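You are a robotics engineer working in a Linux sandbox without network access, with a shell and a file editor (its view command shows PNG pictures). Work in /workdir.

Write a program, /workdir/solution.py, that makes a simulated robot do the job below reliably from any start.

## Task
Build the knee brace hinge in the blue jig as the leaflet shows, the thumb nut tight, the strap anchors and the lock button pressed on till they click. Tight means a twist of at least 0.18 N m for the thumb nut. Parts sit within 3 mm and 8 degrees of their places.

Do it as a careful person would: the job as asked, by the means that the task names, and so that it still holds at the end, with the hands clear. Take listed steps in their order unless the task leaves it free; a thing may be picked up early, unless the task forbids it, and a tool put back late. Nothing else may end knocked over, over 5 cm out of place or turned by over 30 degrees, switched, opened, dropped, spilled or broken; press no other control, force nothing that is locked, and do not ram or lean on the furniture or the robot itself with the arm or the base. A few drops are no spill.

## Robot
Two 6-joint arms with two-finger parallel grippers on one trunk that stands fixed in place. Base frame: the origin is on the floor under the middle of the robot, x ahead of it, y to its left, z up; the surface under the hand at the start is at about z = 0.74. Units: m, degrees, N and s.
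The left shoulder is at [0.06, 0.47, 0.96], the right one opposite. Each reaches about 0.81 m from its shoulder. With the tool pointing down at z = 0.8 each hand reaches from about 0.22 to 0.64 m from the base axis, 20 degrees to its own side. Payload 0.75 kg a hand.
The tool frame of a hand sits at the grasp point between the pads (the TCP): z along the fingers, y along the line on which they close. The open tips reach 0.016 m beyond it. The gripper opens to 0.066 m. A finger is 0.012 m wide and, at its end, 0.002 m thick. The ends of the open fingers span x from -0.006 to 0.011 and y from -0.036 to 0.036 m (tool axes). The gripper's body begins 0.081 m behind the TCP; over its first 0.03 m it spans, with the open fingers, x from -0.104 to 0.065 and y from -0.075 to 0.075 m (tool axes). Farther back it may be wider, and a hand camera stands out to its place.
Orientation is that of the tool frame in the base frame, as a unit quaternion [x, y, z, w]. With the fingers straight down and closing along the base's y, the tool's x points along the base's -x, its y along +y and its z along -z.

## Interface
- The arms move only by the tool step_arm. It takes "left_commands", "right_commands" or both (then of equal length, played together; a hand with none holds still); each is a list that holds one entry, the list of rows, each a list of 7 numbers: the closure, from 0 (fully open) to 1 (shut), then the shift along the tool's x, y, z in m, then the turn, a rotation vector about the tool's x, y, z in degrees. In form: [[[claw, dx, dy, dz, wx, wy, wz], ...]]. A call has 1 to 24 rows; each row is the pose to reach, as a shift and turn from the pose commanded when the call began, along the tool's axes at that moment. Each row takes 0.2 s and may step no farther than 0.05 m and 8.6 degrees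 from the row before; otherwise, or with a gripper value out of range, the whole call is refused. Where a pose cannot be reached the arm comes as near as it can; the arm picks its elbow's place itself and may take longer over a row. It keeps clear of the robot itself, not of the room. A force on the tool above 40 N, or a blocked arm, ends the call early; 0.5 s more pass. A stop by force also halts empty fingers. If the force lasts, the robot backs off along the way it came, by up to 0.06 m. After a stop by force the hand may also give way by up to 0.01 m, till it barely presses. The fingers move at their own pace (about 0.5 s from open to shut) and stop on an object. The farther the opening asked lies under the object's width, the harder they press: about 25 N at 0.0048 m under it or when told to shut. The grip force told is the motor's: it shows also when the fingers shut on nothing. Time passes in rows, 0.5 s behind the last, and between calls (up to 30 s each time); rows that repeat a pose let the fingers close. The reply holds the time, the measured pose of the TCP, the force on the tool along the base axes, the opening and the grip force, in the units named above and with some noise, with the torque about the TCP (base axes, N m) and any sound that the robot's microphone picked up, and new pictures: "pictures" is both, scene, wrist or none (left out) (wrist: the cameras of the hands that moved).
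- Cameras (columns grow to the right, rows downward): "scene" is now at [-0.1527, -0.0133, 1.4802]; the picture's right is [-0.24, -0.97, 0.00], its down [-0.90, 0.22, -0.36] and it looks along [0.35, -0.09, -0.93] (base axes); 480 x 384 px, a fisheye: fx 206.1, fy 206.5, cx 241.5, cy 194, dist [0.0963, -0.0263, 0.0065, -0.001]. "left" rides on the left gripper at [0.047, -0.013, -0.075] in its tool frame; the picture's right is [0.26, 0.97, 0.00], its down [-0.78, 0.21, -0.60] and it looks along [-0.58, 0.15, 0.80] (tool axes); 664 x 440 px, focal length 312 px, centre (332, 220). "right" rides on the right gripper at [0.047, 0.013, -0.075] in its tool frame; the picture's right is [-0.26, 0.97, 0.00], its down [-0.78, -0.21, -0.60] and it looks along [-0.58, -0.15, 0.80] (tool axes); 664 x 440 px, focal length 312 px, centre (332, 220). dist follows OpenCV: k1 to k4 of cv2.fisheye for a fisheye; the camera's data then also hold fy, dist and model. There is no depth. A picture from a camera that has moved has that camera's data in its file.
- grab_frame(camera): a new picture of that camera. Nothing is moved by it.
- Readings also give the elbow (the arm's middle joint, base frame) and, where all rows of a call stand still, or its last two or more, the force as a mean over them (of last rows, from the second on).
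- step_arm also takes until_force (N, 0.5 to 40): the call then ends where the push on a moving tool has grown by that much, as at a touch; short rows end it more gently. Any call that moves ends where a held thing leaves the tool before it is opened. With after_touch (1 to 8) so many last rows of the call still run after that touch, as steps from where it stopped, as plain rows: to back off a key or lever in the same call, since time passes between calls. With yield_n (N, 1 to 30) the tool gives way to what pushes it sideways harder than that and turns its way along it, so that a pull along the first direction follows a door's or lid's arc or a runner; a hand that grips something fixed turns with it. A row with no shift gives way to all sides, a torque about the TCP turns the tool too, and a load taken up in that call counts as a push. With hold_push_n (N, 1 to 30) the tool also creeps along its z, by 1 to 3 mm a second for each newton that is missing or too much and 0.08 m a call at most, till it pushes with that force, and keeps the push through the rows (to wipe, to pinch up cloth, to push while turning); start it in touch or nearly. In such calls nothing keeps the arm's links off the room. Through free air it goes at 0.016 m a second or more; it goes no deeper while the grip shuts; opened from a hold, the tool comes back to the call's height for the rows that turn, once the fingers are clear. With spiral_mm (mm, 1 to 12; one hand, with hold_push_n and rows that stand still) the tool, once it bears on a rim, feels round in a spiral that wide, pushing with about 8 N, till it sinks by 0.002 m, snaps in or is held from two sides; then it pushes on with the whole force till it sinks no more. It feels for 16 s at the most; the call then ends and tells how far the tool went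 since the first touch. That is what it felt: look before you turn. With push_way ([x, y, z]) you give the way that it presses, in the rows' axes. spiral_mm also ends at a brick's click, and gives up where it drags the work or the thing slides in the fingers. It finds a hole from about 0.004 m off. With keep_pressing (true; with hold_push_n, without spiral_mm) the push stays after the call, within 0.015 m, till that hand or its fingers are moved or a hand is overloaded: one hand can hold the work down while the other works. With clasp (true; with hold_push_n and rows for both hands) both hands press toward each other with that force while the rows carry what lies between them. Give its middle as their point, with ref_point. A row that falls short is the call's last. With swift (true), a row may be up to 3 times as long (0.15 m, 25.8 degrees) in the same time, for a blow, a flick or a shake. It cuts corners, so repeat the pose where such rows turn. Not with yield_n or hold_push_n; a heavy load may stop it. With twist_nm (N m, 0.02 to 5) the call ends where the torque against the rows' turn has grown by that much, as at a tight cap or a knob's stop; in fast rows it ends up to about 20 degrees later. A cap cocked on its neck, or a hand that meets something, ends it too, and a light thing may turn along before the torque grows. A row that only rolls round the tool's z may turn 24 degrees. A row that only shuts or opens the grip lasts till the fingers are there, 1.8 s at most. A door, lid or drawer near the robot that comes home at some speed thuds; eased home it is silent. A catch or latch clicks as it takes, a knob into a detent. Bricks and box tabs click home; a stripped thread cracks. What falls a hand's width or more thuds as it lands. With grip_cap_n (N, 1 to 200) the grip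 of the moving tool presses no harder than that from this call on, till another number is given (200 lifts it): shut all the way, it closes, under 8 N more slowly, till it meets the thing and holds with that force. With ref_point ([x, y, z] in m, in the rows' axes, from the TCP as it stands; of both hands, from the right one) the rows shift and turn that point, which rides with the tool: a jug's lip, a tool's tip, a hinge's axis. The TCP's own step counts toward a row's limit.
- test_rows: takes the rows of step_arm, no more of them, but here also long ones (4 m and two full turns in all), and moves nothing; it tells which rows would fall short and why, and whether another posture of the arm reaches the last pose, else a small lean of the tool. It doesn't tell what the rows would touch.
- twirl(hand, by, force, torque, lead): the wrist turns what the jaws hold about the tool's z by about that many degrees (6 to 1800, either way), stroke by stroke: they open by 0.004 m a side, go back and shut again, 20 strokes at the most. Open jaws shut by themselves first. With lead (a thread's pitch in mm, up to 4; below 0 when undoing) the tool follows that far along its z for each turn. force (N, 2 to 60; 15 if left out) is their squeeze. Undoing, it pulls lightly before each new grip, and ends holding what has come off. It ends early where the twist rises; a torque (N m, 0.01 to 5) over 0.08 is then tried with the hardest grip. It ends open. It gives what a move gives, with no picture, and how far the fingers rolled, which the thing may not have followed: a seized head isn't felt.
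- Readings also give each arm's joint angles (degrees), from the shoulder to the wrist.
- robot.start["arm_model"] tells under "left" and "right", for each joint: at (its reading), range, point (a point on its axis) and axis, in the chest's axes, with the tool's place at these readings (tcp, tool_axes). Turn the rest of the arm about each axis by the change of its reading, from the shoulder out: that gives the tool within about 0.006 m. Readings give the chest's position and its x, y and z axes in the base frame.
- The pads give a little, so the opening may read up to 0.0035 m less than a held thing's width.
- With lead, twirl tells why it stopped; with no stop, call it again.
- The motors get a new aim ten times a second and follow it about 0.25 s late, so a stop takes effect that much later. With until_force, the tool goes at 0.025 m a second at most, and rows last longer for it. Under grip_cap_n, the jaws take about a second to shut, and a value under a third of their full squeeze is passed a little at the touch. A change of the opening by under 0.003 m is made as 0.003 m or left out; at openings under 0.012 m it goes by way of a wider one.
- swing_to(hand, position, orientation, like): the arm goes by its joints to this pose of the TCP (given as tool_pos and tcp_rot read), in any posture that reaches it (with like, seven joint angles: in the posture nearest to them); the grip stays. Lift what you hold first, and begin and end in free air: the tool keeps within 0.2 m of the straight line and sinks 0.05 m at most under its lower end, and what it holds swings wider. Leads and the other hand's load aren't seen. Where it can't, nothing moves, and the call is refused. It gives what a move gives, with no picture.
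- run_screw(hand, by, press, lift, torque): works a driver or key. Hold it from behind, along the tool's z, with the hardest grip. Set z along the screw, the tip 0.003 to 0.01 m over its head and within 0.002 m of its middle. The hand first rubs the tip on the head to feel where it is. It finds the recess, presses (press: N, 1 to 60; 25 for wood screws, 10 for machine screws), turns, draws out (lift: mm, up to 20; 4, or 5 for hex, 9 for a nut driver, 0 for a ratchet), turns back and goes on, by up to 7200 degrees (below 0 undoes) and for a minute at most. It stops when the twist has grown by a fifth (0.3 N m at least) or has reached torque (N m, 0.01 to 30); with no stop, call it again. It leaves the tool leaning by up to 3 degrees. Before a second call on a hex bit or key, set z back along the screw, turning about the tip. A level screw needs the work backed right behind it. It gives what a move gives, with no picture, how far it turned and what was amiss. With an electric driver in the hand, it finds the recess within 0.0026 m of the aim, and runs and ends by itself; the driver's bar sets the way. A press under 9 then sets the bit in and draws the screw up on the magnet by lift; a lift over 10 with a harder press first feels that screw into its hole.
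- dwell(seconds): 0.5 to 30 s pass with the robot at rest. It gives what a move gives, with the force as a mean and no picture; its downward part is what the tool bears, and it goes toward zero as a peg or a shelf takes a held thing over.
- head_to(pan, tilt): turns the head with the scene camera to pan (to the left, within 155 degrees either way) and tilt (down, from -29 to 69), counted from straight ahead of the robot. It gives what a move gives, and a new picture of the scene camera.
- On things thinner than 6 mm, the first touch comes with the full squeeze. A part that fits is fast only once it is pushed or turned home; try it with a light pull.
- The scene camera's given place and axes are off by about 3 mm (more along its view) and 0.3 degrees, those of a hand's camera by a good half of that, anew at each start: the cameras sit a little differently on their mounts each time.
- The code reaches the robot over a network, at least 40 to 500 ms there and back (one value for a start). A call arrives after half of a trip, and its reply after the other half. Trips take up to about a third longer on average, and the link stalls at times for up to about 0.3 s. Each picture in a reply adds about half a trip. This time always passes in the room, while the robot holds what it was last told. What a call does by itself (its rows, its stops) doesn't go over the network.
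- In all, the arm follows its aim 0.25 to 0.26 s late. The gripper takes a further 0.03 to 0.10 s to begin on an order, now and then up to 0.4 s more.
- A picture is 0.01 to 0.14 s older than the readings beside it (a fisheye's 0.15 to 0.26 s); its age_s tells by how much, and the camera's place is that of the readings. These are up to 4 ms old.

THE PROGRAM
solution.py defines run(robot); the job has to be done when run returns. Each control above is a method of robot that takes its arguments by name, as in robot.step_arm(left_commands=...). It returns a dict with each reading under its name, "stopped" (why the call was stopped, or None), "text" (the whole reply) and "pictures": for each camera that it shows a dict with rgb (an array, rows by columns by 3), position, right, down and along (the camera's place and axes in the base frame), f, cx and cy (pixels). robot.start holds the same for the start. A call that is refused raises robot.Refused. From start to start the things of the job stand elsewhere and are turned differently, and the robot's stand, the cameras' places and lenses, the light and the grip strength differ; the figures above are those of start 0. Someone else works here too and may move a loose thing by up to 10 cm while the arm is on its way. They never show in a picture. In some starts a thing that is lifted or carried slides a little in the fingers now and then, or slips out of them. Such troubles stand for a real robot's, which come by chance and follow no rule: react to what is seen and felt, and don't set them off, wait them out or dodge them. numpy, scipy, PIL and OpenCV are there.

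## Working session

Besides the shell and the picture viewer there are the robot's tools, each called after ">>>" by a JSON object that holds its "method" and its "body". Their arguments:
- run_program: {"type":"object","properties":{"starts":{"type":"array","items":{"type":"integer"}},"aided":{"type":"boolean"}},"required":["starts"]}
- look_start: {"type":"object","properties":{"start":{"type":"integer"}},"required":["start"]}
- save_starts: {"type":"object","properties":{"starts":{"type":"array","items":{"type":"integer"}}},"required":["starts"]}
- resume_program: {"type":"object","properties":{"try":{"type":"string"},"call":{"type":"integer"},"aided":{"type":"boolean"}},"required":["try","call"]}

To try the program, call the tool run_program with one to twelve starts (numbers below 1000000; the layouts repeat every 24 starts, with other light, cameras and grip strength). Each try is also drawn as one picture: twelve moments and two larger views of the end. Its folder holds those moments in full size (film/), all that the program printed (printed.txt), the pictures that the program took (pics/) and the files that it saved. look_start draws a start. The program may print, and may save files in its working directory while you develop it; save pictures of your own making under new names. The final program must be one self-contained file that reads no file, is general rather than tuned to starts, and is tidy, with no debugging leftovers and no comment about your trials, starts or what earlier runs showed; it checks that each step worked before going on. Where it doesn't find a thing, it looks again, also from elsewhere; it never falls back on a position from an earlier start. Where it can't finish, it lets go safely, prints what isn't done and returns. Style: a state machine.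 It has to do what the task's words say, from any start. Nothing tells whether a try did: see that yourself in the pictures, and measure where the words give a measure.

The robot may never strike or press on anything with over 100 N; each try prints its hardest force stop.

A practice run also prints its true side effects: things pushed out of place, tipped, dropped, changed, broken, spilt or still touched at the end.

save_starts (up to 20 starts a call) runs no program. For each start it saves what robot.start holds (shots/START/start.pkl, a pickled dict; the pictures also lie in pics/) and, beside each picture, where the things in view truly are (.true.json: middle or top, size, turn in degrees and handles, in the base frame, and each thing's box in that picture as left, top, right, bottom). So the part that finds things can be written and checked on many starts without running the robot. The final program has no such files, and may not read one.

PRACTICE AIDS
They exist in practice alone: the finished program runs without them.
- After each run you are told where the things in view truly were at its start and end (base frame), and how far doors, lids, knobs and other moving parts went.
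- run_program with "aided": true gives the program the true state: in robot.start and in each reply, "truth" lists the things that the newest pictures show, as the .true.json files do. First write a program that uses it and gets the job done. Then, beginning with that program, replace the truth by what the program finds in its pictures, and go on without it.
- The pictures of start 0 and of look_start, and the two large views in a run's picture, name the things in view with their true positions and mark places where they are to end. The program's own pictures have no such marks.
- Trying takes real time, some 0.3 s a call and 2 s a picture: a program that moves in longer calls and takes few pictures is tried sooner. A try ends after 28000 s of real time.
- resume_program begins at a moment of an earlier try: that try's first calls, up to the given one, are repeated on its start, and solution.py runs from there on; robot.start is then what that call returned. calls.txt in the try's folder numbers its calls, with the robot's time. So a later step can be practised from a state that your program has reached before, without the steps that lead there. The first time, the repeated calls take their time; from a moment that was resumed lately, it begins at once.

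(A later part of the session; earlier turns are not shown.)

```bash
cd /workdir; cat src/a_geometry.py src/b_models.py
```

```text
import itertools
from collections import namedtuple

import cv2
import numpy as np
from scipy.spatial import ConvexHull
from scipy.spatial.transform import Rotation

MM = 0.001
DEG = np.pi / 180
TABLE_Z = 0.74
DOWN = np.array([0.0, 0.0, -1.0])
HANDS = ("left", "right")
SIDE = {"left": 1.0, "right": -1.0}


# ---------------------------------------------------------------- poses (4 x 4 matrices)

def turn(vector):
    return cv2.Rodrigues(np.asarray(vector, float))[0]


def turn_vector(matrix):
    return Rotation.from_matrix(matrix).as_rotvec()


def rot_y(angle):
    return turn([0.0, angle, 0.0])


def rot_z(angle):
    return turn([0.0, 0.0, angle])


def pose(position=(0, 0, 0), rotation=None):
    result = np.eye(4)
    result[:3, 3] = position
    if rotation is not None:
        result[:3, :3] = rotation
    return result


def yawed(angle):
    return pose(rotation=rot_z(angle))


def inverse(t):
    return pose(-t[:3, :3].T @ t[:3, 3], t[:3, :3].T)


def apply(t, points):
    return np.asarray(points) @ t[:3, :3].T + t[:3, 3]


def nudge(t, step):
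    """Shift by step[:3] and turn by step[3:] about the pose's own origin, in its parent's axes."""
    return pose(t[:3, 3] + step[:3], turn(step[3:]) @ t[:3, :3])


def gap(a, b):
    """The step that nudges b to a."""
    return np.r_[a[:3, 3] - b[:3, 3], turn_vector(a[:3, :3] @ b[:3, :3].T)]


def shifted(t, shift):
    return pose(t[:3, 3] + shift, t[:3, :3])


def raised(t, height):
    return shifted(t, [0, 0, height])


def swivelled(t, centre, angle):
    """A pose turned about the upright through centre."""
    return pose(centre, rot_z(angle)) @ shifted(t, -centre)


def heading_of(tool):
    return np.arctan2(-tool[1, 0], -tool[0, 0])


def backed(tool, up, back=0.0):
    """A hand's pose, raised and drawn back from where it is heading."""
    return shifted(tool, rot_z(heading_of(tool)) @ [-back, 0, up])


def yaw_of(t):
    return np.arctan2(t[1, 0] - t[0, 1], t[0, 0] + t[1, 1])


def tilt_of(t):
    return np.arccos(np.clip(t[2, 2], -1, 1))


def wrap(angle, period=2 * np.pi):
    return (angle + period / 2) % period - period / 2


def norm(vector):
    return float(np.linalg.norm(vector))


def spread(shift, tilt, yaw=None, height=None):
    """Covariance of a pose step."""
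    height = shift if height is None else height
    yaw = tilt if yaw is None else yaw
    return np.diag(np.square([shift, shift, height, tilt, tilt, yaw]))


def lever(arm):
    """Takes a step about one point to the same step about a point that lies arm away."""
    result = np.eye(6)
    result[:3, 3:] = np.cross(np.eye(3), -np.asarray(arm, float))
    return result


def both_halves(rotation):
    """Takes a step into other axes."""
    return np.kron(np.eye(2), rotation)


# ---------------------------------------------------------------- convex solids

class Solid:
    """A convex piece of a thing. Corners are given in mm."""

    def __init__(self, corners, colour, seen=True):
        self.corners = np.asarray(corners, float) * MM
        self.colour = colour
        self.seen = seen
        hull = ConvexHull(self.corners)
        self.planes = hull.equations[np.unique(hull.equations.round(5), axis=0, return_index=True)[1]]
        self.triangles = self.corners[hull.simplices]

    def skin(self, spacing):
        """Points all over its surface."""
        points = []
        for triangle in self.triangles:
            count = int(np.linalg.norm(triangle - np.roll(triangle, 1, 0), axis=1).max() / spacing * 1.5) + 1
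            shares = np.array([(i, j, count - i - j) for i in range(count + 1) for j in range(count + 1 - i)]) / count
            points.append(shares @ triangle)
        points = np.vstack(points)
        return np.vstack([self.corners, points[np.unique(np.rint(points / spacing), axis=0, return_index=True)[1]]])


def ring(radius, x=0.0, y=0.0, sides=None, phase=0.0):
    sides = sides or (12 if radius < 3 else 20 if radius < 8 else 44)
    angles = (np.arange(sides) + phase) * 2 * np.pi / sides
    return np.c_[x + radius * np.cos(angles), y + radius * np.sin(angles)]


def oblong(length, width, x=0.0, y=0.0, round_=0.0):
    """Outline that is length long along x, with points along long sides so that it can be cut at the camera."""
    a, b = length / 2 - round_, width / 2 - round_
    if round_:
        arc = np.linspace(0, np.pi / 2, 6)
        quarter = np.c_[a + round_ * np.cos(arc), b + round_ * np.sin(arc)]
    else:
        quarter = np.array([[a, b]])
    along_x = [[u, width / 2] for u in np.arange(0, a - 5, 20)] if length > 70 else []
    along_y = [[length / 2, v] for v in np.arange(0, b - 5, 20)] if width > 70 else []
    quarter = np.vstack([quarter, *along_x, *along_y])
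    return np.vstack([quarter * s for s in ((1, 1), (1, -1), (-1, 1), (-1, -1))]) + [x, y]


def stack(colour, *levels, seen=True):
    """The solid spanned by outlines at heights."""
    return Solid(np.vstack([np.c_[line, np.full(len(line), z)] for line, z in levels]), colour, seen)


def prism(colour, outline, low, high, seen=True):
    return stack(colour, (outline, low), (outline, high), seen=seen)


def mark(colour, outline, z, layer=1):
    return prism(colour, outline, z, z + 0.03 * layer)


def peg(x, y, radius, low, high, tip, point):
    """A steel pin whose last tip mm taper to the radius point."""
    sides = len(ring(radius))
    return stack("steel", (ring(radius, x, y), low), (ring(radius, x, y), high - tip), (ring(point, x, y, sides), high))


def fill_hull(image, pixels, value):
    hull = cv2.convexHull(np.clip(pixels * 16, -1e6, 1e6).round().astype(np.int32))
    cv2.fillConvexPoly(image, hull, value, shift=4)


def grown(image, cells):
    return cv2.dilate(image, cv2.getStructuringElement(cv2.MORPH_ELLIPSE, (2 * cells + 1, 2 * cells + 1)))


# ---------------------------------------------------------------- what the things look like (mm)

# Colour of each surface as a share of the table's (red, green, blue), and how much its brightness varies.
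COLOURS = {
    "unknown": (0.6, 0.6, 0.6, 3.0), "table": (0.95, 0.95, 0.95, 0.12), "finger": (0.17, 0.17, 0.16, 0.5),
    "blue": (0.48, 0.67, 0.87, 0.18), "block": (1.08, 1.06, 0.98, 0.1), "block side": (0.5, 0.52, 0.52, 0.35),
    "steel": (0.5, 0.52, 0.55, 0.38), "wood": (0.73, 0.56, 0.36, 0.25), "navy": (0.19, 0.34, 0.66, 0.25),
    "black": (0.27, 0.27, 0.27, 0.27), "nylon": (1.0, 1.0, 0.91, 0.17), "bore": (0.55, 0.55, 0.5, 0.35),
    "alu": (0.95, 0.97, 0.95, 0.15), "hole": (0.35, 0.3, 0.25, 0.5), "teal": (0.35, 0.8, 0.8, 0.2),
    "orange": (1.1, 0.65, 0.35, 0.2), "grey": (0.75, 0.77, 0.77, 0.12), "grey side": (0.5, 0.5, 0.5, 0.25),
    "red": (0.86, 0.27, 0.24, 0.25), "green": (0.25, 0.65, 0.3, 0.25), "foam": (0.13, 0.17, 0.3, 0.3),
    "shell": (0.55, 0.56, 0.58, 0.18), "slot": (0.25, 0.25, 0.25, 0.3), "brass": (0.55, 0.38, 0.1, 0.35),
    "dark": (0.08, 0.07, 0.07, 0.5), "strip": (0.65, 0.65, 0.62, 0.4), "dark red": (0.35, 0.08, 0.07, 0.4),
}
SIGNS = list(itertools.product((1, -1), repeat=2))
NESTS = ((105, 19), (195, 19), (-95, 26), (-175, 26))
WASHER_PEGS = ((28.5, -80), (28.5, -20), (-28.5, -20))
PIN_HOLES = {"green pin": (-18.6, 10.75), "red pin": (-18.6, -10.75)}


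def jig_solids():
    solids = [prism("blue", oblong(121.6, 458, 0, 10), 0, 12.2)]
    for y, top in NESTS:
        outline = oblong(80, 37.8, 0, y)
        solids += [prism("block side", outline, 12.2, top), mark("block", outline, top)]
        pins = [(51.2, 0), (-51.2, 0)] + [(28 * s, 28.5 * t) for s, t in SIGNS]
        solids += [peg(a, y + b, 2.8, 12.2, top + 9, 2, 1.9) for a, b in pins]
    solids += [peg(38.1, 10.6 * s, 2.8, 12.2, 55.6, 2, 1.9) for s in (1, -1)]
    solids += [peg(23.15 * s, 23.15 * t, 2.8, 12.2, 28.5, 2, 1.9) for s, t in SIGNS]
    return solids + [prism("steel", ring(3.9, 51.8 * s, 10 + 221 * t), 12.2, 16.7) for s, t in SIGNS]


def tray_solids():
    solids = [prism("wood", oblong(110, 519.4, 1.5, 9.8), 0, 7.3), prism("wood", oblong(20, 62, -28.5, -102, 3), 7.3, 22)]
    solids += [prism("wood", oblong(94.5, 7, 0, y), 7.3, 18) for y in (110, 235)]
    for x, y in WASHER_PEGS + ((-4.8, -200),):
        solids += [prism("wood", ring(6, x, y), 7.3, 18), prism("steel", ring(3, x, y), 18, 23.3, seen=False)]
    return solids


def tabbed(colour, radius, width, low, high):
    return [prism(colour, ring(radius), low, high), prism(colour, oblong(24, width, 32), low, high)]


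def bar_solids(end, holes, label):
    outline = np.vstack([ring(11, 0, end - 11 * np.sign(end)), oblong(22, abs(end) - 11, 0, (end - 11 * np.sign(end)) / 2)])
    return [prism("alu", outline, 0, 4), prism("alu", ring(13.9), 0, 4.01), mark("hole", ring(4.5), 4),
            *[mark("hole", ring(4.75, 0, y), 4) for y in holes], mark(label, oblong(15.7, 39.7, 0, sum(holes) / 2), 4)]


def plate_solids():
    holes = [ring(3.45, *hole) for hole in (*PIN_HOLES.values(), (-21.5, 0))] + [ring(4.45)]
    return tabbed("grey side", 29, 14.1, 0, 8) + tabbed("grey", 29, 14.1, 8, 8.03) + [mark("hole", hole, 8, 2) for hole in holes]


def pin_solids(colour):
    head = stack(colour, (ring(5.2), 25), (ring(5.95), 25.7), (ring(5.95), 34.3), (ring(5.2), 35))
    return [head, prism("steel", ring(3), 0, 25)]


def cuff_solids():
    outline = oblong(94.9, 49.8, round_=12)
    return [prism("foam", outline, 0, 5.6), prism("shell", outline, 5.6, 11.5), peg(0, 0, 4.05, 11.5, 26, 2.9, 1.6),
            *[mark("slot", oblong(4, 34, x), 11.5) for x in (38, -38)]]


def nut_solids():
    return [prism("black", ring(18, sides=12), 12, 24), prism("brass", ring(8.6, sides=24), 0, 12), mark("dark", ring(4.1), 24)]


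def button_solids():
    return [prism("red", oblong(33.9, 21.9, round_=4), 4, 15), prism("red", oblong(31.7, 15.7), 0, 4), mark("dark red", ring(4.5), 15)]


def anchor_solids():
    return [prism("black", oblong(51.7, 27.8, round_=3.3), 3.5, 15), prism("black", oblong(49.8, 21.6), 0, 3.5),
            mark("dark", ring(4.5), 15), *[mark("strip", oblong(5.4, 22.2, x), 15) for x in (18.6, -18.6)]]


def finger_solids(side):
    """One finger of the shut gripper, in the tool's frame."""
    tip = [[x, y, 16] for x in (8.8, -1.07) for y in (-0.24, 1.27)]
    middle = [[-18, 4.28, -33], [-18, 17.87, -33], [18.89, 4.79, -33], [18.89, 21.77, -33]]
    back = list(itertools.product((-27, 21), (6, 27), (-57,)))
    knuckle = [[x, y, z] for x, z in ring(9, 19, -49) for y in (5, 28)]
    root = list(itertools.product((-27, 21), (6, 30), (-81,)))
    pieces = (tip + middle, middle + back, back + knuckle + root)
    return [Solid(np.multiply(piece, [1, side, 1]), "finger", seen=piece is pieces[0]) for piece in pieces]


FINGERS = {side: finger_solids(side) for side in (1, -1)}
PALM = [prism("finger", oblong(50, 150, -2), -111, -81, seen=False), prism("finger", oblong(64, 64), -200, -111, seen=False),
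        prism("finger", oblong(80, 50, -64), -150, -95, seen=False)]
LENS = [prism("finger", oblong(40, 60, 45), -105, -75, seen=False)]
TABLE = [prism("table", oblong(700, 1300), -20, 0, seen=False)]

# period: the turn in degrees after which a thing looks the same (0: round). grips: where the fingertips may take it,
# each as (direction of the hand in degrees, x, y, z, width between the fingers), the best ones first.
Kind = namedtuple("Kind", "solids period grips")
KINDS = {
    "jig": Kind(jig_solids(), 360, []),
    "tray": Kind(tray_solids(), 360, []),
    "cuff": Kind(cuff_solids(), 180, [(0, x, 0, 9, 50) for x in (0, -12, 12)] + [(way, 0, 0, 20.5, 8) for way in range(15, 180, 15)]),
    "pad": Kind([prism("navy", ring(28.5), 0, 10)], 0, [(0, 0, 0, 8.5, 58)]),
    "hub": Kind(tabbed("black", 28.9, 13.7, 0, 5.7) + [peg(0, 0, 3.95, 5.7, 46, 2, 3.1)], 360,
                [(way, 0, 0, 36, 8) for way in range(-84, 85, 6)]),
    "washer": Kind([prism("nylon", ring(13), 0, 3), mark("bore", ring(4.5), 3)], 0, [(0, 0, 0, 2, 26)]),
    "thigh bar": Kind(bar_solids(221.6, (105, 195), "teal") + [peg(0, 55, 4, 4, 13, 2.4, 2.1)], 360,
                      [(-90, 0, y, 2.5, 22) for y in (135, 125, 145, 155)]),
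    "calf bar": Kind(bar_solids(-199.2, (-95, -175), "orange"), 360, [(90, 0, -y, 2.5, 22) for y in (135, 125, 115, 145, 160)]),
    "plate": Kind(plate_solids(), 360, [(way, 0, 0, 4.5, 58) for way in range(-66, 67, 6)]),
    "green pin": Kind(pin_solids("green"), 0, [(0, 0, 0, 31.5, 12)]),
    "red pin": Kind(pin_solids("red"), 0, [(0, 0, 0, 31.5, 12)]),
    "nut": Kind(nut_solids(), 30, [(15, 0, 0, 19, 35)]),
    "button": Kind(button_solids(), 180, [(0, 0, 0, 11.5, 22), (90, 0, 0, 11.5, 34)]),
    "anchor": Kind(anchor_solids(), 180, [(0, 0, 0, 11.5, 28), (90, 0, 0, 11.5, 52)]),
}


def squeezed(kind, opening):
    """A soft part as it looks between the fingers."""
    share = (opening - 0.5 * MM) / np.ptp(kind.solids[0].corners[:, 1])
    return kind._replace(solids=[Solid(solid.corners / MM * [1, share, 1], solid.colour) for solid in kind.solids])


TRAY_PLACES = [("washer", *at, 18) for at in WASHER_PEGS] + [
    ("plate", -4.8, -200, 18), ("green pin", -28.5, -80.8, 8), ("red pin", -28.5, -122.8, 8),
    ("thigh bar", 28.8, 45, 18), ("calf bar", -26.2, 250, 18)]
```

```bash
cd /workdir; cat src/e_belief.py src/g_scene.py src/d_arm_model.py
```

```text
# ---------------------------------------------------------------- where everything is believed to be

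class Belief:
    """One Kalman filter over the arms' reading errors, the cameras' mounts and the poses of all things."""

    def __init__(self):
        self.cov = np.zeros((0, 0))
        self.members = []

    def enrol(self, member, cov):
        first = len(self.cov)
        self.cov = np.pad(self.cov, (0, len(cov)))
        self.cov[first:, first:] = cov
        self.members.append(member)
        return slice(first, len(self.cov))

    def restart(self, rows, cov):
        self.cov[rows] = 0
        self.cov[:, rows] = 0
        self.cov[rows, rows] = cov

    def relation(self, frame, thing):
        """The thing's pose in a frame, and how a step of that follows from the unknowns."""
        outer, inner = frame.world(), thing.world()
        slopes = thing.slopes(inner[:3, 3]) - frame.slopes(inner[:3, 3])
        return inverse(outer) @ inner, both_halves(outer[:3, :3].T) @ slopes

    def expect(self, frame, thing):
        place, slopes = self.relation(frame, thing)
        return place, slopes @ self.cov @ slopes.T

    def surprise(self, camera, thing, fit):
        """Squared distance, in standard deviations, of a fit from what was expected."""
        place, cov = self.expect(camera, thing)
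        pull = fit.pull + fit.weight @ gap(fit.place, place)
        step = cov @ np.linalg.solve(np.eye(6) + fit.weight @ cov, pull)
        return step @ np.linalg.solve(cov, step)

    def absorb(self, camera, thing, fit):
        total = np.zeros(len(self.cov))
        for _ in range(2):
            place, slopes = self.relation(camera, thing)
            gain = self.cov @ slopes.T @ np.linalg.inv(np.eye(6) + fit.weight @ slopes @ self.cov @ slopes.T)
            step = gain @ (fit.pull + fit.weight @ (gap(fit.place, place) + slopes @ total)) - total
            for member in self.members:
                member.correct(step[member.rows])
            total += step
        self.cov = self.cov - gain @ fit.weight @ slopes @ self.cov
        self.cov = (self.cov + self.cov.T) / 2


class Frame:
    """A pose that rides with a parent, or stands in the base frame."""

    def __init__(self, belief, parent, local, cov):
        self.belief, self.parent, self.local = belief, parent, local
        self.rows = belief.enrol(self, cov)

    def outer(self):
        return self.parent.world() if self.parent else np.eye(4)

    def world(self):
        return self.outer() @ self.local

    def slopes(self, point):
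        result = self.parent.slopes(point) if self.parent else np.zeros((6, len(self.belief.cov)))
        result[:, self.rows] = lever(point - self.world()[:3, 3]) @ both_halves(self.outer()[:3, :3])
        return result

    def correct(self, step):
        self.local = nudge(self.local, step)

    def loosen(self, cov):
        self.belief.cov[self.rows, self.rows] += cov


class Thing(Frame):
    """play is the covariance of how it may have moved unseen."""

    def __init__(self, belief, name, parent, local, cov, play):
        super().__init__(belief, parent, local, cov)
        self.name, self.kind, self.play = name, KINDS[name], play
        self.lost = False

    def put(self, parent, local, cov, play):
        self.parent, self.local, self.play, self.lost = parent, local, play, False
        self.kind = KINDS[self.name]
        self.belief.restart(self.rows, cov)

    def hand_over(self, parent):
        """From now on it rides with another parent."""
        self.local, slopes = self.belief.relation(parent, self)
        self.parent = parent
        self.belief.cov[self.rows] = slopes @ self.belief.cov
        self.belief.cov[:, self.rows] = self.belief.cov @ slopes.T


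class Tool:
    """The true pose of a hand, from the joint angles that go with its reading.

    The errors are: each joint's zero, the give of four joints under the arm's weight, the place of the arm's base,
    that of the hand on the wrist, and a rest that is forgotten as the hand moves on.
    """

    REST = spread(0.5 * MM, 0.14 * DEG)

    def __init__(self, belief, hand, q):
        self.belief, self.hand, self.q = belief, hand, q
        sizes = np.r_[np.array([0.7, 1.0, 1.5, 2.5, 2.0, 2.0]) * DEG, np.array([0.05, 0.1, 0.5, 0.5]) * DEG,
                      [1 * MM] * 3, [0.15 * DEG] * 3, [1 * MM] * 3, [0.4 * DEG] * 3, np.sqrt(np.diag(self.REST))]
        self.errors = np.zeros(len(sizes))
        self.rows = belief.enrol(self, np.diag(sizes ** 2))
        self.cached = None

    def model(self, q):
        """The true pose at these joint angles, and how a step of it follows from the errors."""
        tool, joints = forward(self.hand, q + self.errors[:6])
        load = (weight_torques(self.hand, q) - [0, 8.5, 3.8, 0, 0, 0])[1:5]
        slopes = np.c_[joints, joints[:, 1:5] * load, lever(tool[:3, 3] - shoulder(self.hand)), both_halves(tool[:3, :3]), np.eye(6)]
        return nudge(tool, slopes[:, 6:] @ self.errors[6:]), slopes

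    def joints(self, tool):
        """The joint angles that would be read with the hand truly at this pose."""
        aim = tool
        for _ in range(3):
            q = joints_for(self.hand, aim) - self.errors[:6]
            aim = nudge(tool, -self.model(q)[1][:, 6:] @ self.errors[6:])
        return q

    def world(self):
        self.cached = self.cached or self.model(self.q)
        return self.cached[0]

    def slopes(self, point):
        result = np.zeros((6, len(self.belief.cov)))
        result[:, self.rows] = lever(point - self.world()[:3, 3]) @ self.cached[1]
        return result

    def correct(self, step):
        self.errors = self.errors + step
        self.cached = None

    def follow(self, q):
        moved = gap(forward(self.hand, q)[0], forward(self.hand, self.q)[0])
        self.q, self.cached = q, None
        self.forget(np.exp(-norm(moved[:3]) / 0.06 - norm(moved[3:]) / 0.5 - 0.01))

    def forget(self, keep):
        rest = slice(self.rows.stop - 6, self.rows.stop)
        self.errors[-6:] *= keep
        self.belief.cov[rest] *= keep
        self.belief.cov[:, rest] *= keep
        self.belief.cov[rest, rest] += (1 - keep ** 2) * self.REST
        self.cached = None


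# ---------------------------------------------------------------- keeping track of the table by sight

def level(shift, yaw):
    """Covariance for a thing that lies flat."""
    return spread(shift, 0.05 * DEG, yaw, 0.15 * MM)


LOOSE = level(4 * MM, 8 * DEG)
PATTERNS = {name: Pattern(kind.solids) for name, kind in KINDS.items() if kind.grips}


class Scene:
    def __init__(self, robot):
        self.belief = Belief()
        self.arms = {hand: Arm(robot, self.belief, hand) for hand in HANDS}
        self.things = []
        self.jig = self.tray = None

    def add(self, name, parent, local, cov, play):
        self.things.append(Thing(self.belief, name, parent, local, cov, play))
        return self.things[-1]

    def calibrate(self, arm, shot):
        """Find how the camera sits on its mount from the outline of the fingers."""
        solids = [Solid(apply(place, solid.corners) / MM, solid.colour, solid.seen) for finger, place in arm.fingers() for solid in finger]
        wall = [([prism("table", oblong(3000, 3000), 500, 510, seen=False)], np.eye(4))]
        place, cov = self.belief.expect(arm.camera, arm.tool)
        fit = fit_thing(shot, solids, place, 2 * cov, wall)
        if fit.support > 0.35:
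            self.belief.absorb(arm.camera, arm.tool, fit)
        return fit.support > 0.35

    def fit(self, arm, shot, solids, start, prior, thing=None, steady=False):
        """Fit solids in a shot amid all else. With steady, what stands on the table moves along with them."""
        view = inverse(arm.camera.world())
        hands = [(solids, view @ other.tool.world() @ place) for other in self.arms.values()
                 for solids, place in other.fingers() + [(PALM, np.eye(4))] * (other is not arm)]
        rest = [other for other in self.things if other is not thing and not other.lost]
        hands += [(other.kind.solids, view @ other.world()) for other in rest if isinstance(other.parent, Tool)]
        standing = [(other.kind.solids, view @ other.world()) for other in rest if not isinstance(other.parent, Tool)]
        standing.append((TABLE, view @ pose([0.69, 0, TABLE_Z])))
        if not steady:
            return fit_thing(shot, solids, start, prior, hands + standing)
        back = inverse(view @ thing.world())
        return fit_thing(shot, solids, start, prior, hands, [(other, back @ place) for other, place in standing])

    def see_fixture(self, arm, shot, fixture):
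        """Take the camera's pose from the jig or the tray."""
        place, cov = self.belief.expect(arm.camera, fixture)
        corners = apply(place, fixture.kind.solids[0].corners)
        if (shot.inside(shot.project(corners)) & (corners[:, 2] > 0.02)).sum() < 4:
            return False
        turning = both_halves(np.eye(3)) @ lever(place[:3, 3])
        prior = 2 * cov + turning @ spread(0.7 * MM, 0.3 * DEG) @ turning.T
        fits = [self.fit(arm, shot, fixture.kind.solids, place, prior, fixture, True)]
        draws = np.random.default_rng(0).multivariate_normal(np.zeros(6), cov + turning @ spread(1 * MM, 0.5 * DEG) @ turning.T, 6)
        for draw in draws:
            if fits[-1].support > 0.6 or not fits[0].count or fits[0].support > 0.45 and np.trace(cov[3:, 3:]) < DEG ** 2:
                break
            fits.append(self.fit(arm, shot, fixture.kind.solids, nudge(place, draw), prior + cov, fixture, True))
        fit = max(fits, key=lambda f: f.support)
        LOG(f"  {arm.hand} {fixture.name} {fit.support:.2f} n{fit.count:.0f} tries {len(fits)}", shot, arm, fixture, fit)
        if fit.support < 0.42 or fit.count < 25:
            return False
        if self.belief.surprise(arm.camera, fixture, fit) > 25:
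            arm.tool.forget(0.0)
        self.belief.absorb(arm.camera, fixture, fit)
        return True

    def see(self, arm, shot, thing, least=0.5):
        """Update a part's pose. Tells whether it is about where it was believed to be."""
        place, cov = self.belief.expect(arm.camera, thing)
        axes = both_halves(arm.camera.world()[:3, :3].T @ thing.outer()[:3, :3])
        play = axes @ thing.play @ axes.T
        fit = self.fit(arm, shot, thing.kind.solids, place, 2 * cov + 0.02 * play, thing)
        if fit.support < 0.75:
            wide = self.fit(arm, shot, thing.kind.solids, place, 2 * cov + play, thing)
            fit = wide if wide.count > 1.1 * fit.count and wide.support > fit.support else fit
        if thing.name == "hub" and thing.parent is None:
            fit = self.best_turn(arm, shot, thing.kind, fit, 2 * cov + play, thing)
        LOG(f"  {arm.hand} {thing.name} {fit.support:.2f} n{fit.count:.0f}", shot, arm, thing, fit)
        if fit.support < least or fit.count < 8:
            return False
        if self.belief.surprise(arm.camera, thing, fit) > 20:
            thing.loosen(thing.play + np.diag([0, 0, 0, 0, 0, yaw_of(inverse(place) @ fit.place) ** 2]))
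        self.belief.absorb(arm.camera, thing, fit)
        return True

    def best_turn(self, arm, shot, kind, fit, prior, thing=None):
        """A thing that is nearly round may fit better when turned."""
        turned = [self.fit(arm, shot, kind.solids, fit.place @ yawed(angle * DEG), prior, thing) for angle in range(18, 360, 18)]
        best = max(turned, key=lambda other: other.support)
        return best if best.support > fit.support + 0.02 else fit

    def photograph(self, arm):
        shot = arm.shot()
        shot.anchored = any([self.see_fixture(arm, shot, fixture) for fixture in (self.jig, self.tray)])
        return shot

    def look(self, arm, *things):
        shot = self.photograph(arm)
        return [self.see(arm, shot, thing) for thing in things]

    def hidden(self, arm, shot):
        """For every second pixel, whether the camera's own fingers are in the way."""
        mask = np.zeros(shot.image[::2, ::2].shape[:2], np.uint8)
        fingers = [(solids, inverse(arm.camera.local) @ place) for solids, place in arm.fingers()]
        for piece in Sketch(shot, fingers).pieces:
            fill_hull(mask, piece[3] / 2, 1)
        return grown(mask, 3) > 0

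    def discover(self, arm, shot, names, floor):
        """Parts of these names that stand in plain view on free ground up to floor high, as (name, fit), best first."""
        camera, hidden = arm.camera.world(), self.hidden(arm, shot)
        view = inverse(camera)
        places, relief = grid((0.3, 0.9), (-0.64, 0.64), 0.004, TABLE_Z), Relief(self.standing())
        places[:, 2] = relief.heights(places, 0)
        seen = apply(view, places)
        places = places[shot.inside(shot.project(seen)) & (seen[:, 2] > 0.03) & (np.linalg.norm(seen, axis=1) < 0.5)]
        places = places[relief.heights(places, 5) < np.minimum(places[:, 2], TABLE_Z + floor) + MM]
        prior = both_halves(view[:3, :3]) @ spread(5 * MM, 0.7 * DEG, 8 * DEG, 1.5 * MM) @ both_halves(camera[:3, :3])
        found = []
        for name in names:
            kind = KINDS[name]
            for score, place in spot(shot, camera, hidden, PATTERNS[name], places, np.arange(0, kind.period or 1, 12) * DEG):
                fit = self.fit(arm, shot, kind.solids, view @ place, prior)
                if name == "hub" and fit.support > 0.5:
                    fit = self.best_turn(arm, shot, kind, fit, prior)
                outline = shot.project(apply(fit.place, np.vstack([solid.corners for solid in kind.solids])))
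                cells = np.clip(outline / 2, 0, np.array(hidden.shape[::-1]) - 1).astype(int)
                plain = np.mean(shot.inside(outline) & ~hidden[cells[:, 1], cells[:, 0]])
                LOG(f"  ? {name} {place[:2, 3].round(3)} score {score:.2f} support {fit.support:.2f} n{fit.count:.0f} plain {plain:.2f}")
                if fit.support > 0.6 and plain > (0.7 if fit.support > 0.9 else 0.8):
                    found.append((fit.support + 0.3 * score, name, fit))
        return [(name, fit) for _, name, fit in sorted(found, key=lambda entry: -entry[0])]

    def take_stock(self, arm, shot, wanted, floor=0.0):
        """Add to the known things those of the wanted names (a list, with repeats) that this shot shows."""
        wanted = list(wanted)
        for thing in self.things:
            if thing.lost and thing.name in wanted and self.see(arm, shot, thing, 0.65):
                thing.lost = False
                wanted.remove(thing.name)
        for name, fit in self.discover(arm, shot, set(wanted), floor):
            place = arm.camera.world() @ fit.place
            ground = Relief(self.standing()).heights(place[None, :3, 3], 4)[0]
            if name in wanted and ground < TABLE_Z + floor + MM:
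                wanted.remove(name)
                thing = self.add(name, None, pose([*place[:2, 3], ground], rot_z(yaw_of(place))), level(0.02, 10 * DEG), LOOSE)
                self.belief.absorb(arm.camera, thing, fit)
                LOG(f"  + {name} {thing.world()[:3, 3].round(3)} {yaw_of(thing.world()) / DEG:.0f}", shot, arm, thing, fit)

    def standing(self, *but):
        return [thing for thing in self.things if not (thing.lost or thing in but or isinstance(thing.parent, Tool))]


def grid(xs, ys, step, z):
    return np.array([(x, y, z) for x in np.arange(*xs, step) for y in np.arange(*ys, step)])


# ---------------------------------------------------------------- the arms' geometry

UPPER_ARM, FOREARM, HAND, FULL_OPENING = 0.3059, 0.3, 0.2, 0.066
# The joint angles that plans keep within. The wrist stays bent one way: the arm can't follow a path through straight.
JOINT_LOW = np.array([-170, -85, 19, -140, 15, -165])
JOINT_HIGH = np.array([170, 81, 160, 140, 120, 165])
JOINT_ZERO = np.array([0, 11.31, -11.31, 0, 0, 0]) * DEG


def shoulder(hand):
    return np.array([0.06, 0.47 * SIDE[hand], 0.96])


def camera_mount(hand):
    side = SIDE[hand]
    right, along = np.array([0.2563 * side, 0.9666, 0]), np.array([-0.5769, 0.1523 * side, 0.8025])
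    axes = Rotation.from_matrix(np.c_[right, np.cross(along, right), along]).as_matrix()
    return pose([0.0471, -0.0125 * side, -0.0753], axes)


def forward(hand, q):
    """The tool's pose at these joint angles, and how a step of it follows from a step of the joints."""
    side = SIDE[hand]
    axes = ([0, 0, -side], [0, 1, 0], [0, 1, 0], [0, 0, -side], [0, 1, 0], [0, 0, -side])
    links = (0, UPPER_ARM, FOREARM, 0, 0, HAND)
    rotation, point, joints = np.eye(3), shoulder(hand), []
    for axis, angle, link in zip(axes, q, links):
        joints.append((point, rotation @ axis))
        rotation = rotation @ turn(np.multiply(axis, angle))
        point = point + rotation[:, 2] * link
    points, ways = np.array(joints).transpose(1, 0, 2)
    return pose(point, rotation), np.c_[np.cross(ways, point - points), ways].T


def joints_for(hand, tool):
    """The joint angles for a tool pose, with the elbow up and the wrist bent the usual way."""
    side = SIDE[hand]
    wrist = tool[:3, 3] - HAND * tool[:3, 2] - shoulder(hand)
    length = min(norm(wrist), UPPER_ARM + FOREARM - 1e-6)
    heading = np.arctan2(wrist[1], wrist[0])
    elbow = np.arccos(np.clip((length ** 2 - UPPER_ARM ** 2 - FOREARM ** 2) / (2 * UPPER_ARM * FOREARM), -1, 1))
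    lift = np.arctan2(norm(wrist[:2]), wrist[2]) - np.arctan2(FOREARM * np.sin(elbow), UPPER_ARM + FOREARM * np.cos(elbow))
    rest = (rot_z(heading) @ rot_y(lift + elbow)).T @ tool[:3, :3]
    roll, bend, spin = np.arctan2(rest[1, 2], rest[0, 2]), np.arccos(np.clip(rest[2, 2], -1, 1)), np.arctan2(rest[2, 1], -rest[2, 0])
    return np.array([-side * heading, lift, elbow, -side * roll, bend, -side * spin])


def weight_torques(hand, q):
    """About what the arm's own weight asks of each joint."""
    tool, slopes = forward(hand, q)
    torques = slopes.T @ lever(-0.11 * tool[:3, 2]).T @ [0, 0, -9.0, 0, 0, 0]
    return torques + np.array([0, 3.8 * np.sin(q[1]), 0, 0, 0, 0]) + np.array([0, 1.4, 1.4, 0, 0, 0]) * np.sin(q[1] + q[2])


def leaning(heading, tilt):
    """The tool's orientation with the fingers leaning toward heading by tilt, and closing level."""
    return rot_z(heading) @ rot_y(-tilt) @ np.diag([-1.0, 1.0, -1.0])


def heading_to(hand, point):
    return np.arctan2(point[1] - shoulder(hand)[1], point[0] - shoulder(hand)[0])
```

```bash
cd /workdir; cat src/c_vision.py; cat dev/build.py; cat dev/sub.py
```

```text
# ---------------------------------------------------------------- pictures and edges

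def table_white(rgb):
    """The colour of the table: the bluer ones among the brightest greys."""
    colours = rgb[::4, ::4].reshape(-1, 3) + 1.0
    level = colours.mean(1)
    greys = colours[np.ptp(colours, axis=1) < 0.25 * level]
    greys = greys[greys.mean(1) > 0.75 * np.percentile(greys.mean(1), 97)] if len(greys) else colours
    blueness = greys[:, 2] / greys[:, 0]
    return np.median(greys[blueness >= np.percentile(blueness, 40)], 0)


class Shot:
    """A hand camera's picture with its colours scaled so that the table is white."""

    def __init__(self, picture, white):
        self.f = picture["f"]
        self.centre = np.array([picture["cx"], picture["cy"]]) - 0.5
        self.image = cv2.GaussianBlur(picture["rgb"].astype(np.float32) / np.float32(white), (0, 0), 0.6)
        self.size = np.array(self.image.shape[1::-1])
        self.slopes = None
        self.likenesses = {}

    def project(self, points):
        return points[..., :2] / np.maximum(points[..., 2:], 1e-4) * self.f + self.centre

    def rays(self, pixels):
        return np.c_[(pixels - self.centre) / self.f, np.ones(len(pixels))]

    def inside(self, pixels, margin=4):
        return ((pixels > margin) & (pixels < self.size - 1 - margin)).all(-1)

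    def colours(self, pixels):
        return cv2.remap(self.image, pixels.astype(np.float32), None, cv2.INTER_LINEAR, borderMode=cv2.BORDER_REPLICATE)

    def likeness(self, colour):
        """For every second pixel, how well it has this colour (0 to 1)."""
        if colour not in self.likenesses:
            offs = {c: self.image[::2, ::2] - COLOUR_MEAN[c] for c in (colour, COLOUR_INDEX["table"])}
            far = {c: (off @ COLOUR_WEIGHT[c] * off).sum(-1) for c, off in offs.items()}
            self.likenesses[colour] = (far[colour] <= far[COLOUR_INDEX["table"]] + 1) / (1 + np.square(far[colour] / 10))
        return self.likenesses[colour]

    def slope_at(self, pixels):
        if self.slopes is None:
            soft = cv2.GaussianBlur(self.image, (0, 0), 1.5)
            self.slopes = np.dstack([cv2.Sobel(soft, -1, 1, 0, scale=0.5), cv2.Sobel(soft, -1, 0, 1, scale=0.5)])
        index = np.clip(np.rint(pixels).astype(int), 0, self.size - 1)
        return self.slopes[index[..., 1], index[..., 0]]


def contrast_table():
    """For each pair of colours: the direction that tells them apart best, scaled to 1, and how clear that is."""
    means = np.array([COLOURS[c][:3] for c in COLOURS])
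    covs = [np.outer(m, m) * COLOURS[c][3] ** 2 + np.outer(m - m.mean(), m - m.mean()) * 0.15 ** 2
            + np.eye(3) * (0.02 + 0.03 * m.mean()) ** 2 for c, m in zip(COLOURS, means)]
    way, clear = np.zeros((len(means), len(means), 3)), np.zeros((len(means), len(means)))
    for i, j in itertools.permutations(range(len(means)), 2):
        direction = np.linalg.solve(covs[i] + covs[j], means[i] - means[j])
        strength = direction @ (means[i] - means[j]) + 1e-9
        way[i, j] = direction / strength
        noise = 0.012 * norm(way[i, j])
        clear[i, j] = min(1.0, np.sqrt(strength) / 2.5, 0.08 / noise) if strength > 0.8 else 0.0
    return means, np.linalg.inv(covs), way, clear


COLOUR_INDEX = {name: i for i, name in enumerate(COLOURS)}
COLOUR_MEAN, COLOUR_WEIGHT, COLOUR_WAY, COLOUR_CLEAR = contrast_table()


class Sketch:
    """How a list of (solids, pose in the camera) would appear in a shot."""

    def __init__(self, shot, things):
        self.shot = shot
        self.things = things
        self.pieces = []
        for owner, (solids, place) in enumerate(things):
            for solid in solids:
                corners = apply(place, solid.corners)
                ahead = np.flatnonzero(corners[:, 2] > 0.004)
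                if len(ahead) < 3:
                    continue
                pixels = shot.project(corners[ahead])
                low, high = pixels.min(0), pixels.max(0)
                if len(ahead) < len(corners):
                    low, high = low - 2000, high + 2000
                if (high > 0).all() and (low < shot.size).all():
                    self.pieces.append((owner, solid, ahead, pixels, low, high))
        self.colours = np.array([COLOUR_INDEX[p[1].colour] for p in self.pieces] + [COLOUR_INDEX["unknown"]])

    def cast(self, pixels):
        """Index of the piece that each pixel shows (-1 for none), and its depth."""
        rays = self.shot.rays(pixels)
        depth, hit = np.full(len(rays), np.inf), np.full(len(rays), -1)
        u, v = pixels[:, 0], pixels[:, 1]
        for k, (owner, solid, _, _, low, high) in enumerate(self.pieces):
            near = np.flatnonzero((u >= low[0]) & (u <= high[0]) & (v >= low[1]) & (v <= high[1]))
            if len(near):
                place = self.things[owner][1]
                normals = solid.planes[:, :3] @ place[:3, :3].T
                slope = rays[near] @ normals.T + 1e-12
                reach = (normals @ place[:3, 3] - solid.planes[:, 3]) / slope
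                enter = np.where(slope < 0, reach, 0).max(1)
                leave = np.where(slope > 0, reach, np.inf).min(1)
                first = (enter < leave) & (enter > 0) & (enter < depth[near])
                depth[near[first]], hit[near[first]] = enter[first], k
        return hit, depth

    def edges(self, spacing=4.0):
        """Points on the visible outlines of the first thing, where the colour should change."""
        found = [np.zeros((0, 6))]
        place = self.things[0][1]
        for k, (owner, solid, ahead, pixels, _, _) in enumerate(self.pieces):
            if owner > 0 or not solid.seen:
                continue
            hull = cv2.convexHull(pixels.astype(np.float32), returnPoints=False)[:, 0]
            after = np.roll(hull, -1)
            sides = pixels[after] - pixels[hull]
            lengths = np.linalg.norm(sides, axis=1) + 1e-9
            useful = np.minimum(lengths, 700)
            ends = np.cumsum(useful)
            at = np.arange(spacing / 2, ends[-1], spacing if ends[-1] < 700 else 2 * spacing)
            side = np.searchsorted(ends, at)
            part = 1 - (ends[side] - at) / useful[side]
            first, second = ahead[hull[side]], ahead[after[side]]
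            depths = apply(place, solid.corners)[:, 2]
            part = part * depths[first] / (part * depths[first] + (1 - part) * depths[second])
            points = solid.corners[first] * (1 - part[:, None]) + solid.corners[second] * part[:, None]
            normals = (sides / lengths[:, None])[side][:, ::-1] * [1, -1]
            found.append(np.c_[np.full(len(at), k), points, normals])
        found = np.vstack(found)
        found = found[self.shot.inside(self.shot.project(apply(place, found[:, 1:4])))]
        piece, points, normals = found[:, 0].astype(int), apply(place, found[:, 1:4]), found[:, 4:]
        offsets = np.array([-2.5, -0.4, 0.4, 2.5, -6.0, 6.0])
        hit, depth = self.cast((self.shot.project(points) + offsets[:, None, None] * normals).reshape(-1, 2))
        hit, depth = hit.reshape(6, -1), depth.reshape(6, -1)
        colour = self.colours[hit]
        finger = colour == COLOUR_INDEX["finger"]
        keep = (hit[1] == piece) & (colour[2] == colour[3]) & (COLOUR_CLEAR[colour[1], colour[2]] > 0)
        keep &= (colour[0] == colour[1]) | (COLOUR_CLEAR[colour[0], colour[1]] < 0.5)
        keep &= depth[2] > points[:, 2] - 0.002
        keep &= finger[1] | ~(finger[2] | (finger & (depth < points[:, 2] + 0.004)).any(0))
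        return Edges(found[keep, 1:4], normals[keep], colour[1][keep], colour[2][keep])


Edges = namedtuple("Edges", "point normal inner outer")


def unlike(colours, index):
    """Squared distance of colours (points by samples by 3) from the colour expected at each point."""
    off = colours - COLOUR_MEAN[index][:, None]
    return (off @ COLOUR_WEIGHT[index] * off).sum(-1)


def find_edges(shot, edges, pixels, reach):
    """Along each normal: the offset of the best-fitting colour step, and how convincing it is (0 to 1)."""
    reach = np.broadcast_to(reach, len(pixels))
    span = int(np.ceil(reach.max())) + 4
    offsets = np.arange(-span, span + 0.1, 0.5)
    line = pixels[:, None] + offsets[:, None] * edges.normal[:, None]
    along = edges.normal[:, None, ::-1] * [1, -1]
    profile = (shot.colours(line) + shot.colours(line + along) + shot.colours(line - along)) / 3
    value = np.einsum("nkc,nc->nk", profile, COLOUR_WAY[edges.inner, edges.outer])
    step = (value[:, 2:-8] + value[:, 3:-7] - value[:, 7:-3] - value[:, 8:-2]) / 2
    offsets = offsets[5:-5]
    fitting = 1 / (1 + (unlike(profile[:, :-10], edges.inner) + unlike(profile[:, 10:], edges.outer)) / 25)
    peak = np.zeros(step.shape, bool)
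    peak[:, 1:-1] = (step[:, 1:-1] >= step[:, :-2]) & (step[:, 1:-1] > step[:, 2:])
    quality = np.clip(step / 0.45, 0, 1) * np.minimum(1.4 * fitting, 1) * peak * (step > 0.1)
    best = np.clip((quality * np.exp(-np.square(offsets / reach[:, None]))).argmax(1), 1, len(offsets) - 2)
    rows = np.arange(len(best))
    before, here, after = step[rows, best - 1], step[rows, best], step[rows, best + 1]
    fine = np.clip(0.5 * (before - after) / np.minimum(before - 2 * here + after, -1e-6), -0.5, 0.5)
    offset = offsets[best] + 0.5 * fine
    return offset, quality[rows, best] * (np.abs(offset) < 1.3 * reach)


def best_shift(shot, edges, pixels, reach):
    """The shift of the whole sketch, up to reach pixels, that lays its edges on the picture's."""
    pick = np.arange(0, len(pixels), max(1, len(pixels) // 250))
    pattern = -np.einsum("nd,nc->ndc", edges.normal[pick], COLOUR_WAY[edges.inner[pick], edges.outer[pick]]).reshape(-1, 6)
    steps = np.arange(-(reach // 2) * 2, reach + 1, 2.0)
    shifts = np.array(list(itertools.product(steps, steps)))
    response = np.einsum("snk,nk->sn", shot.slope_at(pixels[pick] + shifts[:, None]), pattern.astype(np.float32))
    score = np.clip(response, -0.2, 0.6) @ COLOUR_CLEAR[edges.inner[pick], edges.outer[pick]]
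    return shifts[(score * (1 - 0.15 * (shifts ** 2).sum(1) / reach ** 2)).argmax()]


def pixel_slopes(shot, points):
    """How the pixels of points (camera frame) move with a shift and a turn of them about the camera."""
    x, y, z = points.T
    zero = np.zeros(len(z))
    by_shift = (shot.f / z)[:, None, None] * np.stack([np.c_[zero + 1, zero, -x / z], np.c_[zero, zero + 1, -y / z]], 1)
    return np.concatenate([by_shift, np.cross(points[:, None], by_shift)], 2)


# place: the thing's pose in the camera. A step d from there costs d' weight d / 2 - pull' d.
# support: the share of its edges that the picture bears out. count: how many of those there are.
Fit = namedtuple("Fit", "place weight pull support count")


def fit_thing(shot, solids, start, prior, others, carried=()):
    """Lay a thing's edges on the picture, from the pose start with covariance prior. Carried things move with it."""
    place, stiffness = start, np.linalg.inv(prior)
    edges, reach = None, None
    for stage, narrowing in enumerate((None, 1.0, 0.8, 0.55, 0.35, 0.2)):
        if stage in (0, 4) or norm(gap(place, sketched)[:3]) > 0.002 or norm(gap(place, sketched)[3:]) > 0.03:
            sketched = place
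            edges = Sketch(shot, [(solids, place)] + [(s, place @ p) for s, p in carried] + others).edges()
        if len(edges.point) < 10:
            return Fit(place, np.zeros((6, 6)), np.zeros(6), 0.0, 0.0)
        points = apply(place, edges.point)
        pixels = shot.project(points)
        slopes = pixel_slopes(shot, points) @ lever(-place[:3, 3])
        if stage == 0:
            mean = slopes.mean(0)
            doubt = mean @ prior @ mean.T
            reach = min(11.0, 3 * np.sqrt(np.einsum("ndi,ij,ndj->", slopes, prior, slopes) / len(pixels) / 2))
            if np.trace(doubt) > 8:
                shift = best_shift(shot, edges, pixels, min(70, 2.2 * np.sqrt(np.trace(doubt))))
                place = nudge(place, prior @ mean.T @ np.linalg.solve(doubt + np.eye(2), shift))
                off_mean = slopes - mean
                reach = min(reach, 4 + 2.5 * np.sqrt(np.einsum("ndi,ij,ndj->", off_mean, prior, off_mean) / len(pixels) / 2))
            continue
        now = max(2.5, reach * narrowing)
        offset, quality = find_edges(shot, edges, pixels, now)
        per_mm = shot.f * MM / points[:, 2]
        clear = COLOUR_CLEAR[edges.inner, edges.outer]
        noise = np.hypot(0.25 * now, 0.2 * per_mm)
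        weights = quality * clear / (noise ** 2 + offset ** 2)
        rows = np.c_[np.einsum("nd,ndk->nk", edges.normal, slopes), np.hypot(0.25, 0.1 * per_mm)]
        weight, pull = rows.T @ (rows * weights[:, None]), rows.T @ (weights * offset)
        swelling = weight[:6, 6] / (weight[6, 6] + 1)
        weight, pull = weight[:6, :6] - np.outer(swelling, weight[6, :6]), pull[:6] - swelling * pull[6]
        step = np.linalg.solve(weight + stiffness, pull + stiffness @ gap(start, place))
        place, pull = nudge(place, step), pull - weight @ step
    good = clear @ ((quality > 0.25) & (np.abs(offset - rows[:, :6] @ step) < 0.9 + 0.25 * per_mm))
    size = np.ptp(edges.point, axis=0).max() + 0.005
    softer = np.linalg.inv(np.eye(6) + weight @ spread(0.1 * MM, 0.15 * MM / size))
    return Fit(place, softer @ weight, softer @ pull, good / (clear.sum() + 2), good)


# ---------------------------------------------------------------- finding things

class Pattern:
    """Points on a thing's top with their colours, and points just beside it."""

    def __init__(self, solids):
        corners = np.vstack([solid.corners for solid in solids])
        cell = max(0.7 * MM, np.ptp(corners, axis=0).max() / 250)
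        origin = corners[:, :2].min(0) - 14 * cell
        owner = np.zeros((np.ptp(corners[:, :2], axis=0) / cell + 29).astype(int)[::-1], np.uint8)
        solids = sorted(solids, key=lambda solid: solid.corners[:, 2].max())
        for k, solid in enumerate(solids):
            fill_hull(owner, (solid.corners[:, :2] - origin) / cell, k + 1)
        tops = np.array([0] + [solid.corners[:, 2].max() for solid in solids])
        colours = np.array([0] + [COLOUR_INDEX[solid.colour] for solid in solids])

        def some(mask, count):
            cells = np.argwhere(mask)
            cells = cells[np.random.default_rng(0).permutation(len(cells))[:count]]
            return cells[:, ::-1] * cell + origin, owner[tuple(cells.T)]

        inner, which = some((owner > 0) & (grown(owner, 2) == 255 - grown(255 - owner, 2)), 70)
        self.inner, self.colours = np.c_[inner, tops[which]], colours[which]
        self.main = np.bincount(self.colours).argmax()
        beside = some((grown(owner, 8) > 0) & (grown(owner, 4) == 0), 40)[0]
        self.beside = [np.c_[beside, np.full(len(beside), z)] for z in (0, np.median(self.inner[:, 2]))]


def spot(shot, camera, hidden, pattern, places, yaws):
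    """Of upright poses at these places and yaws, the best-looking ones that lie apart, as (score, pose)."""
    view = inverse(camera)

    def sample(points, colour):
        pixels = shot.project(points)
        index = np.clip(pixels / 2, 0, np.array(hidden.shape[::-1]) - 1).astype(int)
        unseen = hidden[index[..., 1], index[..., 0]] | ~shot.inside(pixels, 1) | (points[..., 2] < 0.02)
        return np.where(unseen, 0.25, shot.likeness(colour)[index[..., 1], index[..., 0]])

    centres = apply(view, places)
    probes = pattern.inner[pattern.colours == pattern.main][:12] @ view[:3, :3].T
    likely = sample(centres[:, None] + probes, pattern.main).mean(1) > 0.33
    places, centres = places[likely], centres[likely]
    scores = np.zeros((len(places), len(yaws)))
    for k, yaw in enumerate(yaws):
        axes = (view[:3, :3] @ rot_z(yaw)).T
        for colour in np.unique(pattern.colours):
            scores[:, k] += sample(centres[:, None] + pattern.inner[pattern.colours == colour] @ axes, colour).sum(1)
        spill = np.minimum(*[sample(centres[:, None] + points @ axes, pattern.main) for points in pattern.beside])
        scores[:, k] = scores[:, k] / len(pattern.inner) - spill.mean(1)
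    found = []
    while len(found) < 5 and scores.size and scores.max() > 0.3:
        at, k = np.unravel_index(scores.argmax(), scores.shape)
        found.append((scores[at, k], pose(places[at], rot_z(yaws[k]))))
        scores[np.linalg.norm(places - places[at], axis=1) < 0.022] = 0
    return found


def find_board(picture, board, tint):
    """The pose of the bluish (tint 1) or brownish (-1) oblong board in the head's picture, or None."""
    cell, white = 0.003, table_white(picture["rgb"])
    low, high = board.corners.min(0), board.corners.max(0)
    size = (np.rint((high - low)[1::-1] / cell / 2).astype(int) * 2 + 1)
    lens = np.array([[picture["f"], 0, picture["cx"] - 0.5], [0, picture["fy"], picture["cy"] - 0.5], [0, 0, 1]])
    cells = np.dstack(np.meshgrid(np.arange(-90, 91), np.arange(-170, 171), [0], indexing="ij")) * cell
    best = (0.35, None)
    for yaw in np.arange(-20, 20.5, 1) * DEG:
        places = apply(pose([0.55, 0, TABLE_Z + 0.7 * high[2]], rot_z(yaw)), cells)
        seen = apply(inverse(picture_pose(picture)), places)
        pixels = cv2.fisheye.distortPoints(seen[..., :2] / seen[..., 2:], lens, np.array(picture["dist"], float))
        colours = cv2.remap(picture["rgb"], pixels.astype(np.float32), None, cv2.INTER_LINEAR) / white
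        tinted = np.clip(tint * (colours[..., 2] - colours[..., 0]) / 0.25 - 0.2, 0, 1)
        inner, outer = (cv2.boxFilter(tinted, -1, tuple(s.tolist()), normalize=False) for s in (size, size + 12))
        score = (inner - 1.5 * (outer - inner)) / size.prod()
        if score.max() > best[0]:
            centre = places[np.unravel_index(score.argmax(), score.shape)] - rot_z(yaw) @ (low + high) / 2
            best = (score.max(), pose([*centre[:2], TABLE_Z], rot_z(yaw)))
    return best[1]


def picture_pose(picture):
    axes = np.array([picture["right"], picture["down"], picture["along"]]).T
    return pose(picture["position"], Rotation.from_matrix(axes).as_matrix())
"""build.py [final | key=value ...]"""
import sys,glob,re
src=''.join(open(f).read() for f in sorted(glob.glob('/workdir/src/[a-y]_*.py')))
if sys.argv[1:]==['final']:
    src=re.sub(r'(?m)^\s*LOG\(.*\n','',src); assert 'LOG' not in src
else:
    cfg={k:(int(v) if v.lstrip('-').isdigit() else v) for k,v in (a.split('=') for a in sys.argv[1:])}
    src+=open('/workdir/dev/z_dev.py').read()+f'\nCONFIG = {cfg!r}\n'
    if 'extra' in cfg: src+=open(cfg['extra']).read()
compile(src,'solution.py','exec'); open('/workdir/solution.py','w').write(src); print(len(src.splitlines()),'lines')
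def _p(f): return '/workdir/src/'+f+('' if f.endswith('.py') else '.py')
def sub(f,a,b):
    s=open(_p(f)).read(); assert s.count(a)>=1,(f,a); open(_p(f),'w').write(s.replace(a,b))
def between(f,a,b,new):
    s=open(_p(f)).read(); i=s.index(a); j=s.index(b,i) if b else len(s); open(_p(f),'w').write(s[:i]+new+s[j:])
```

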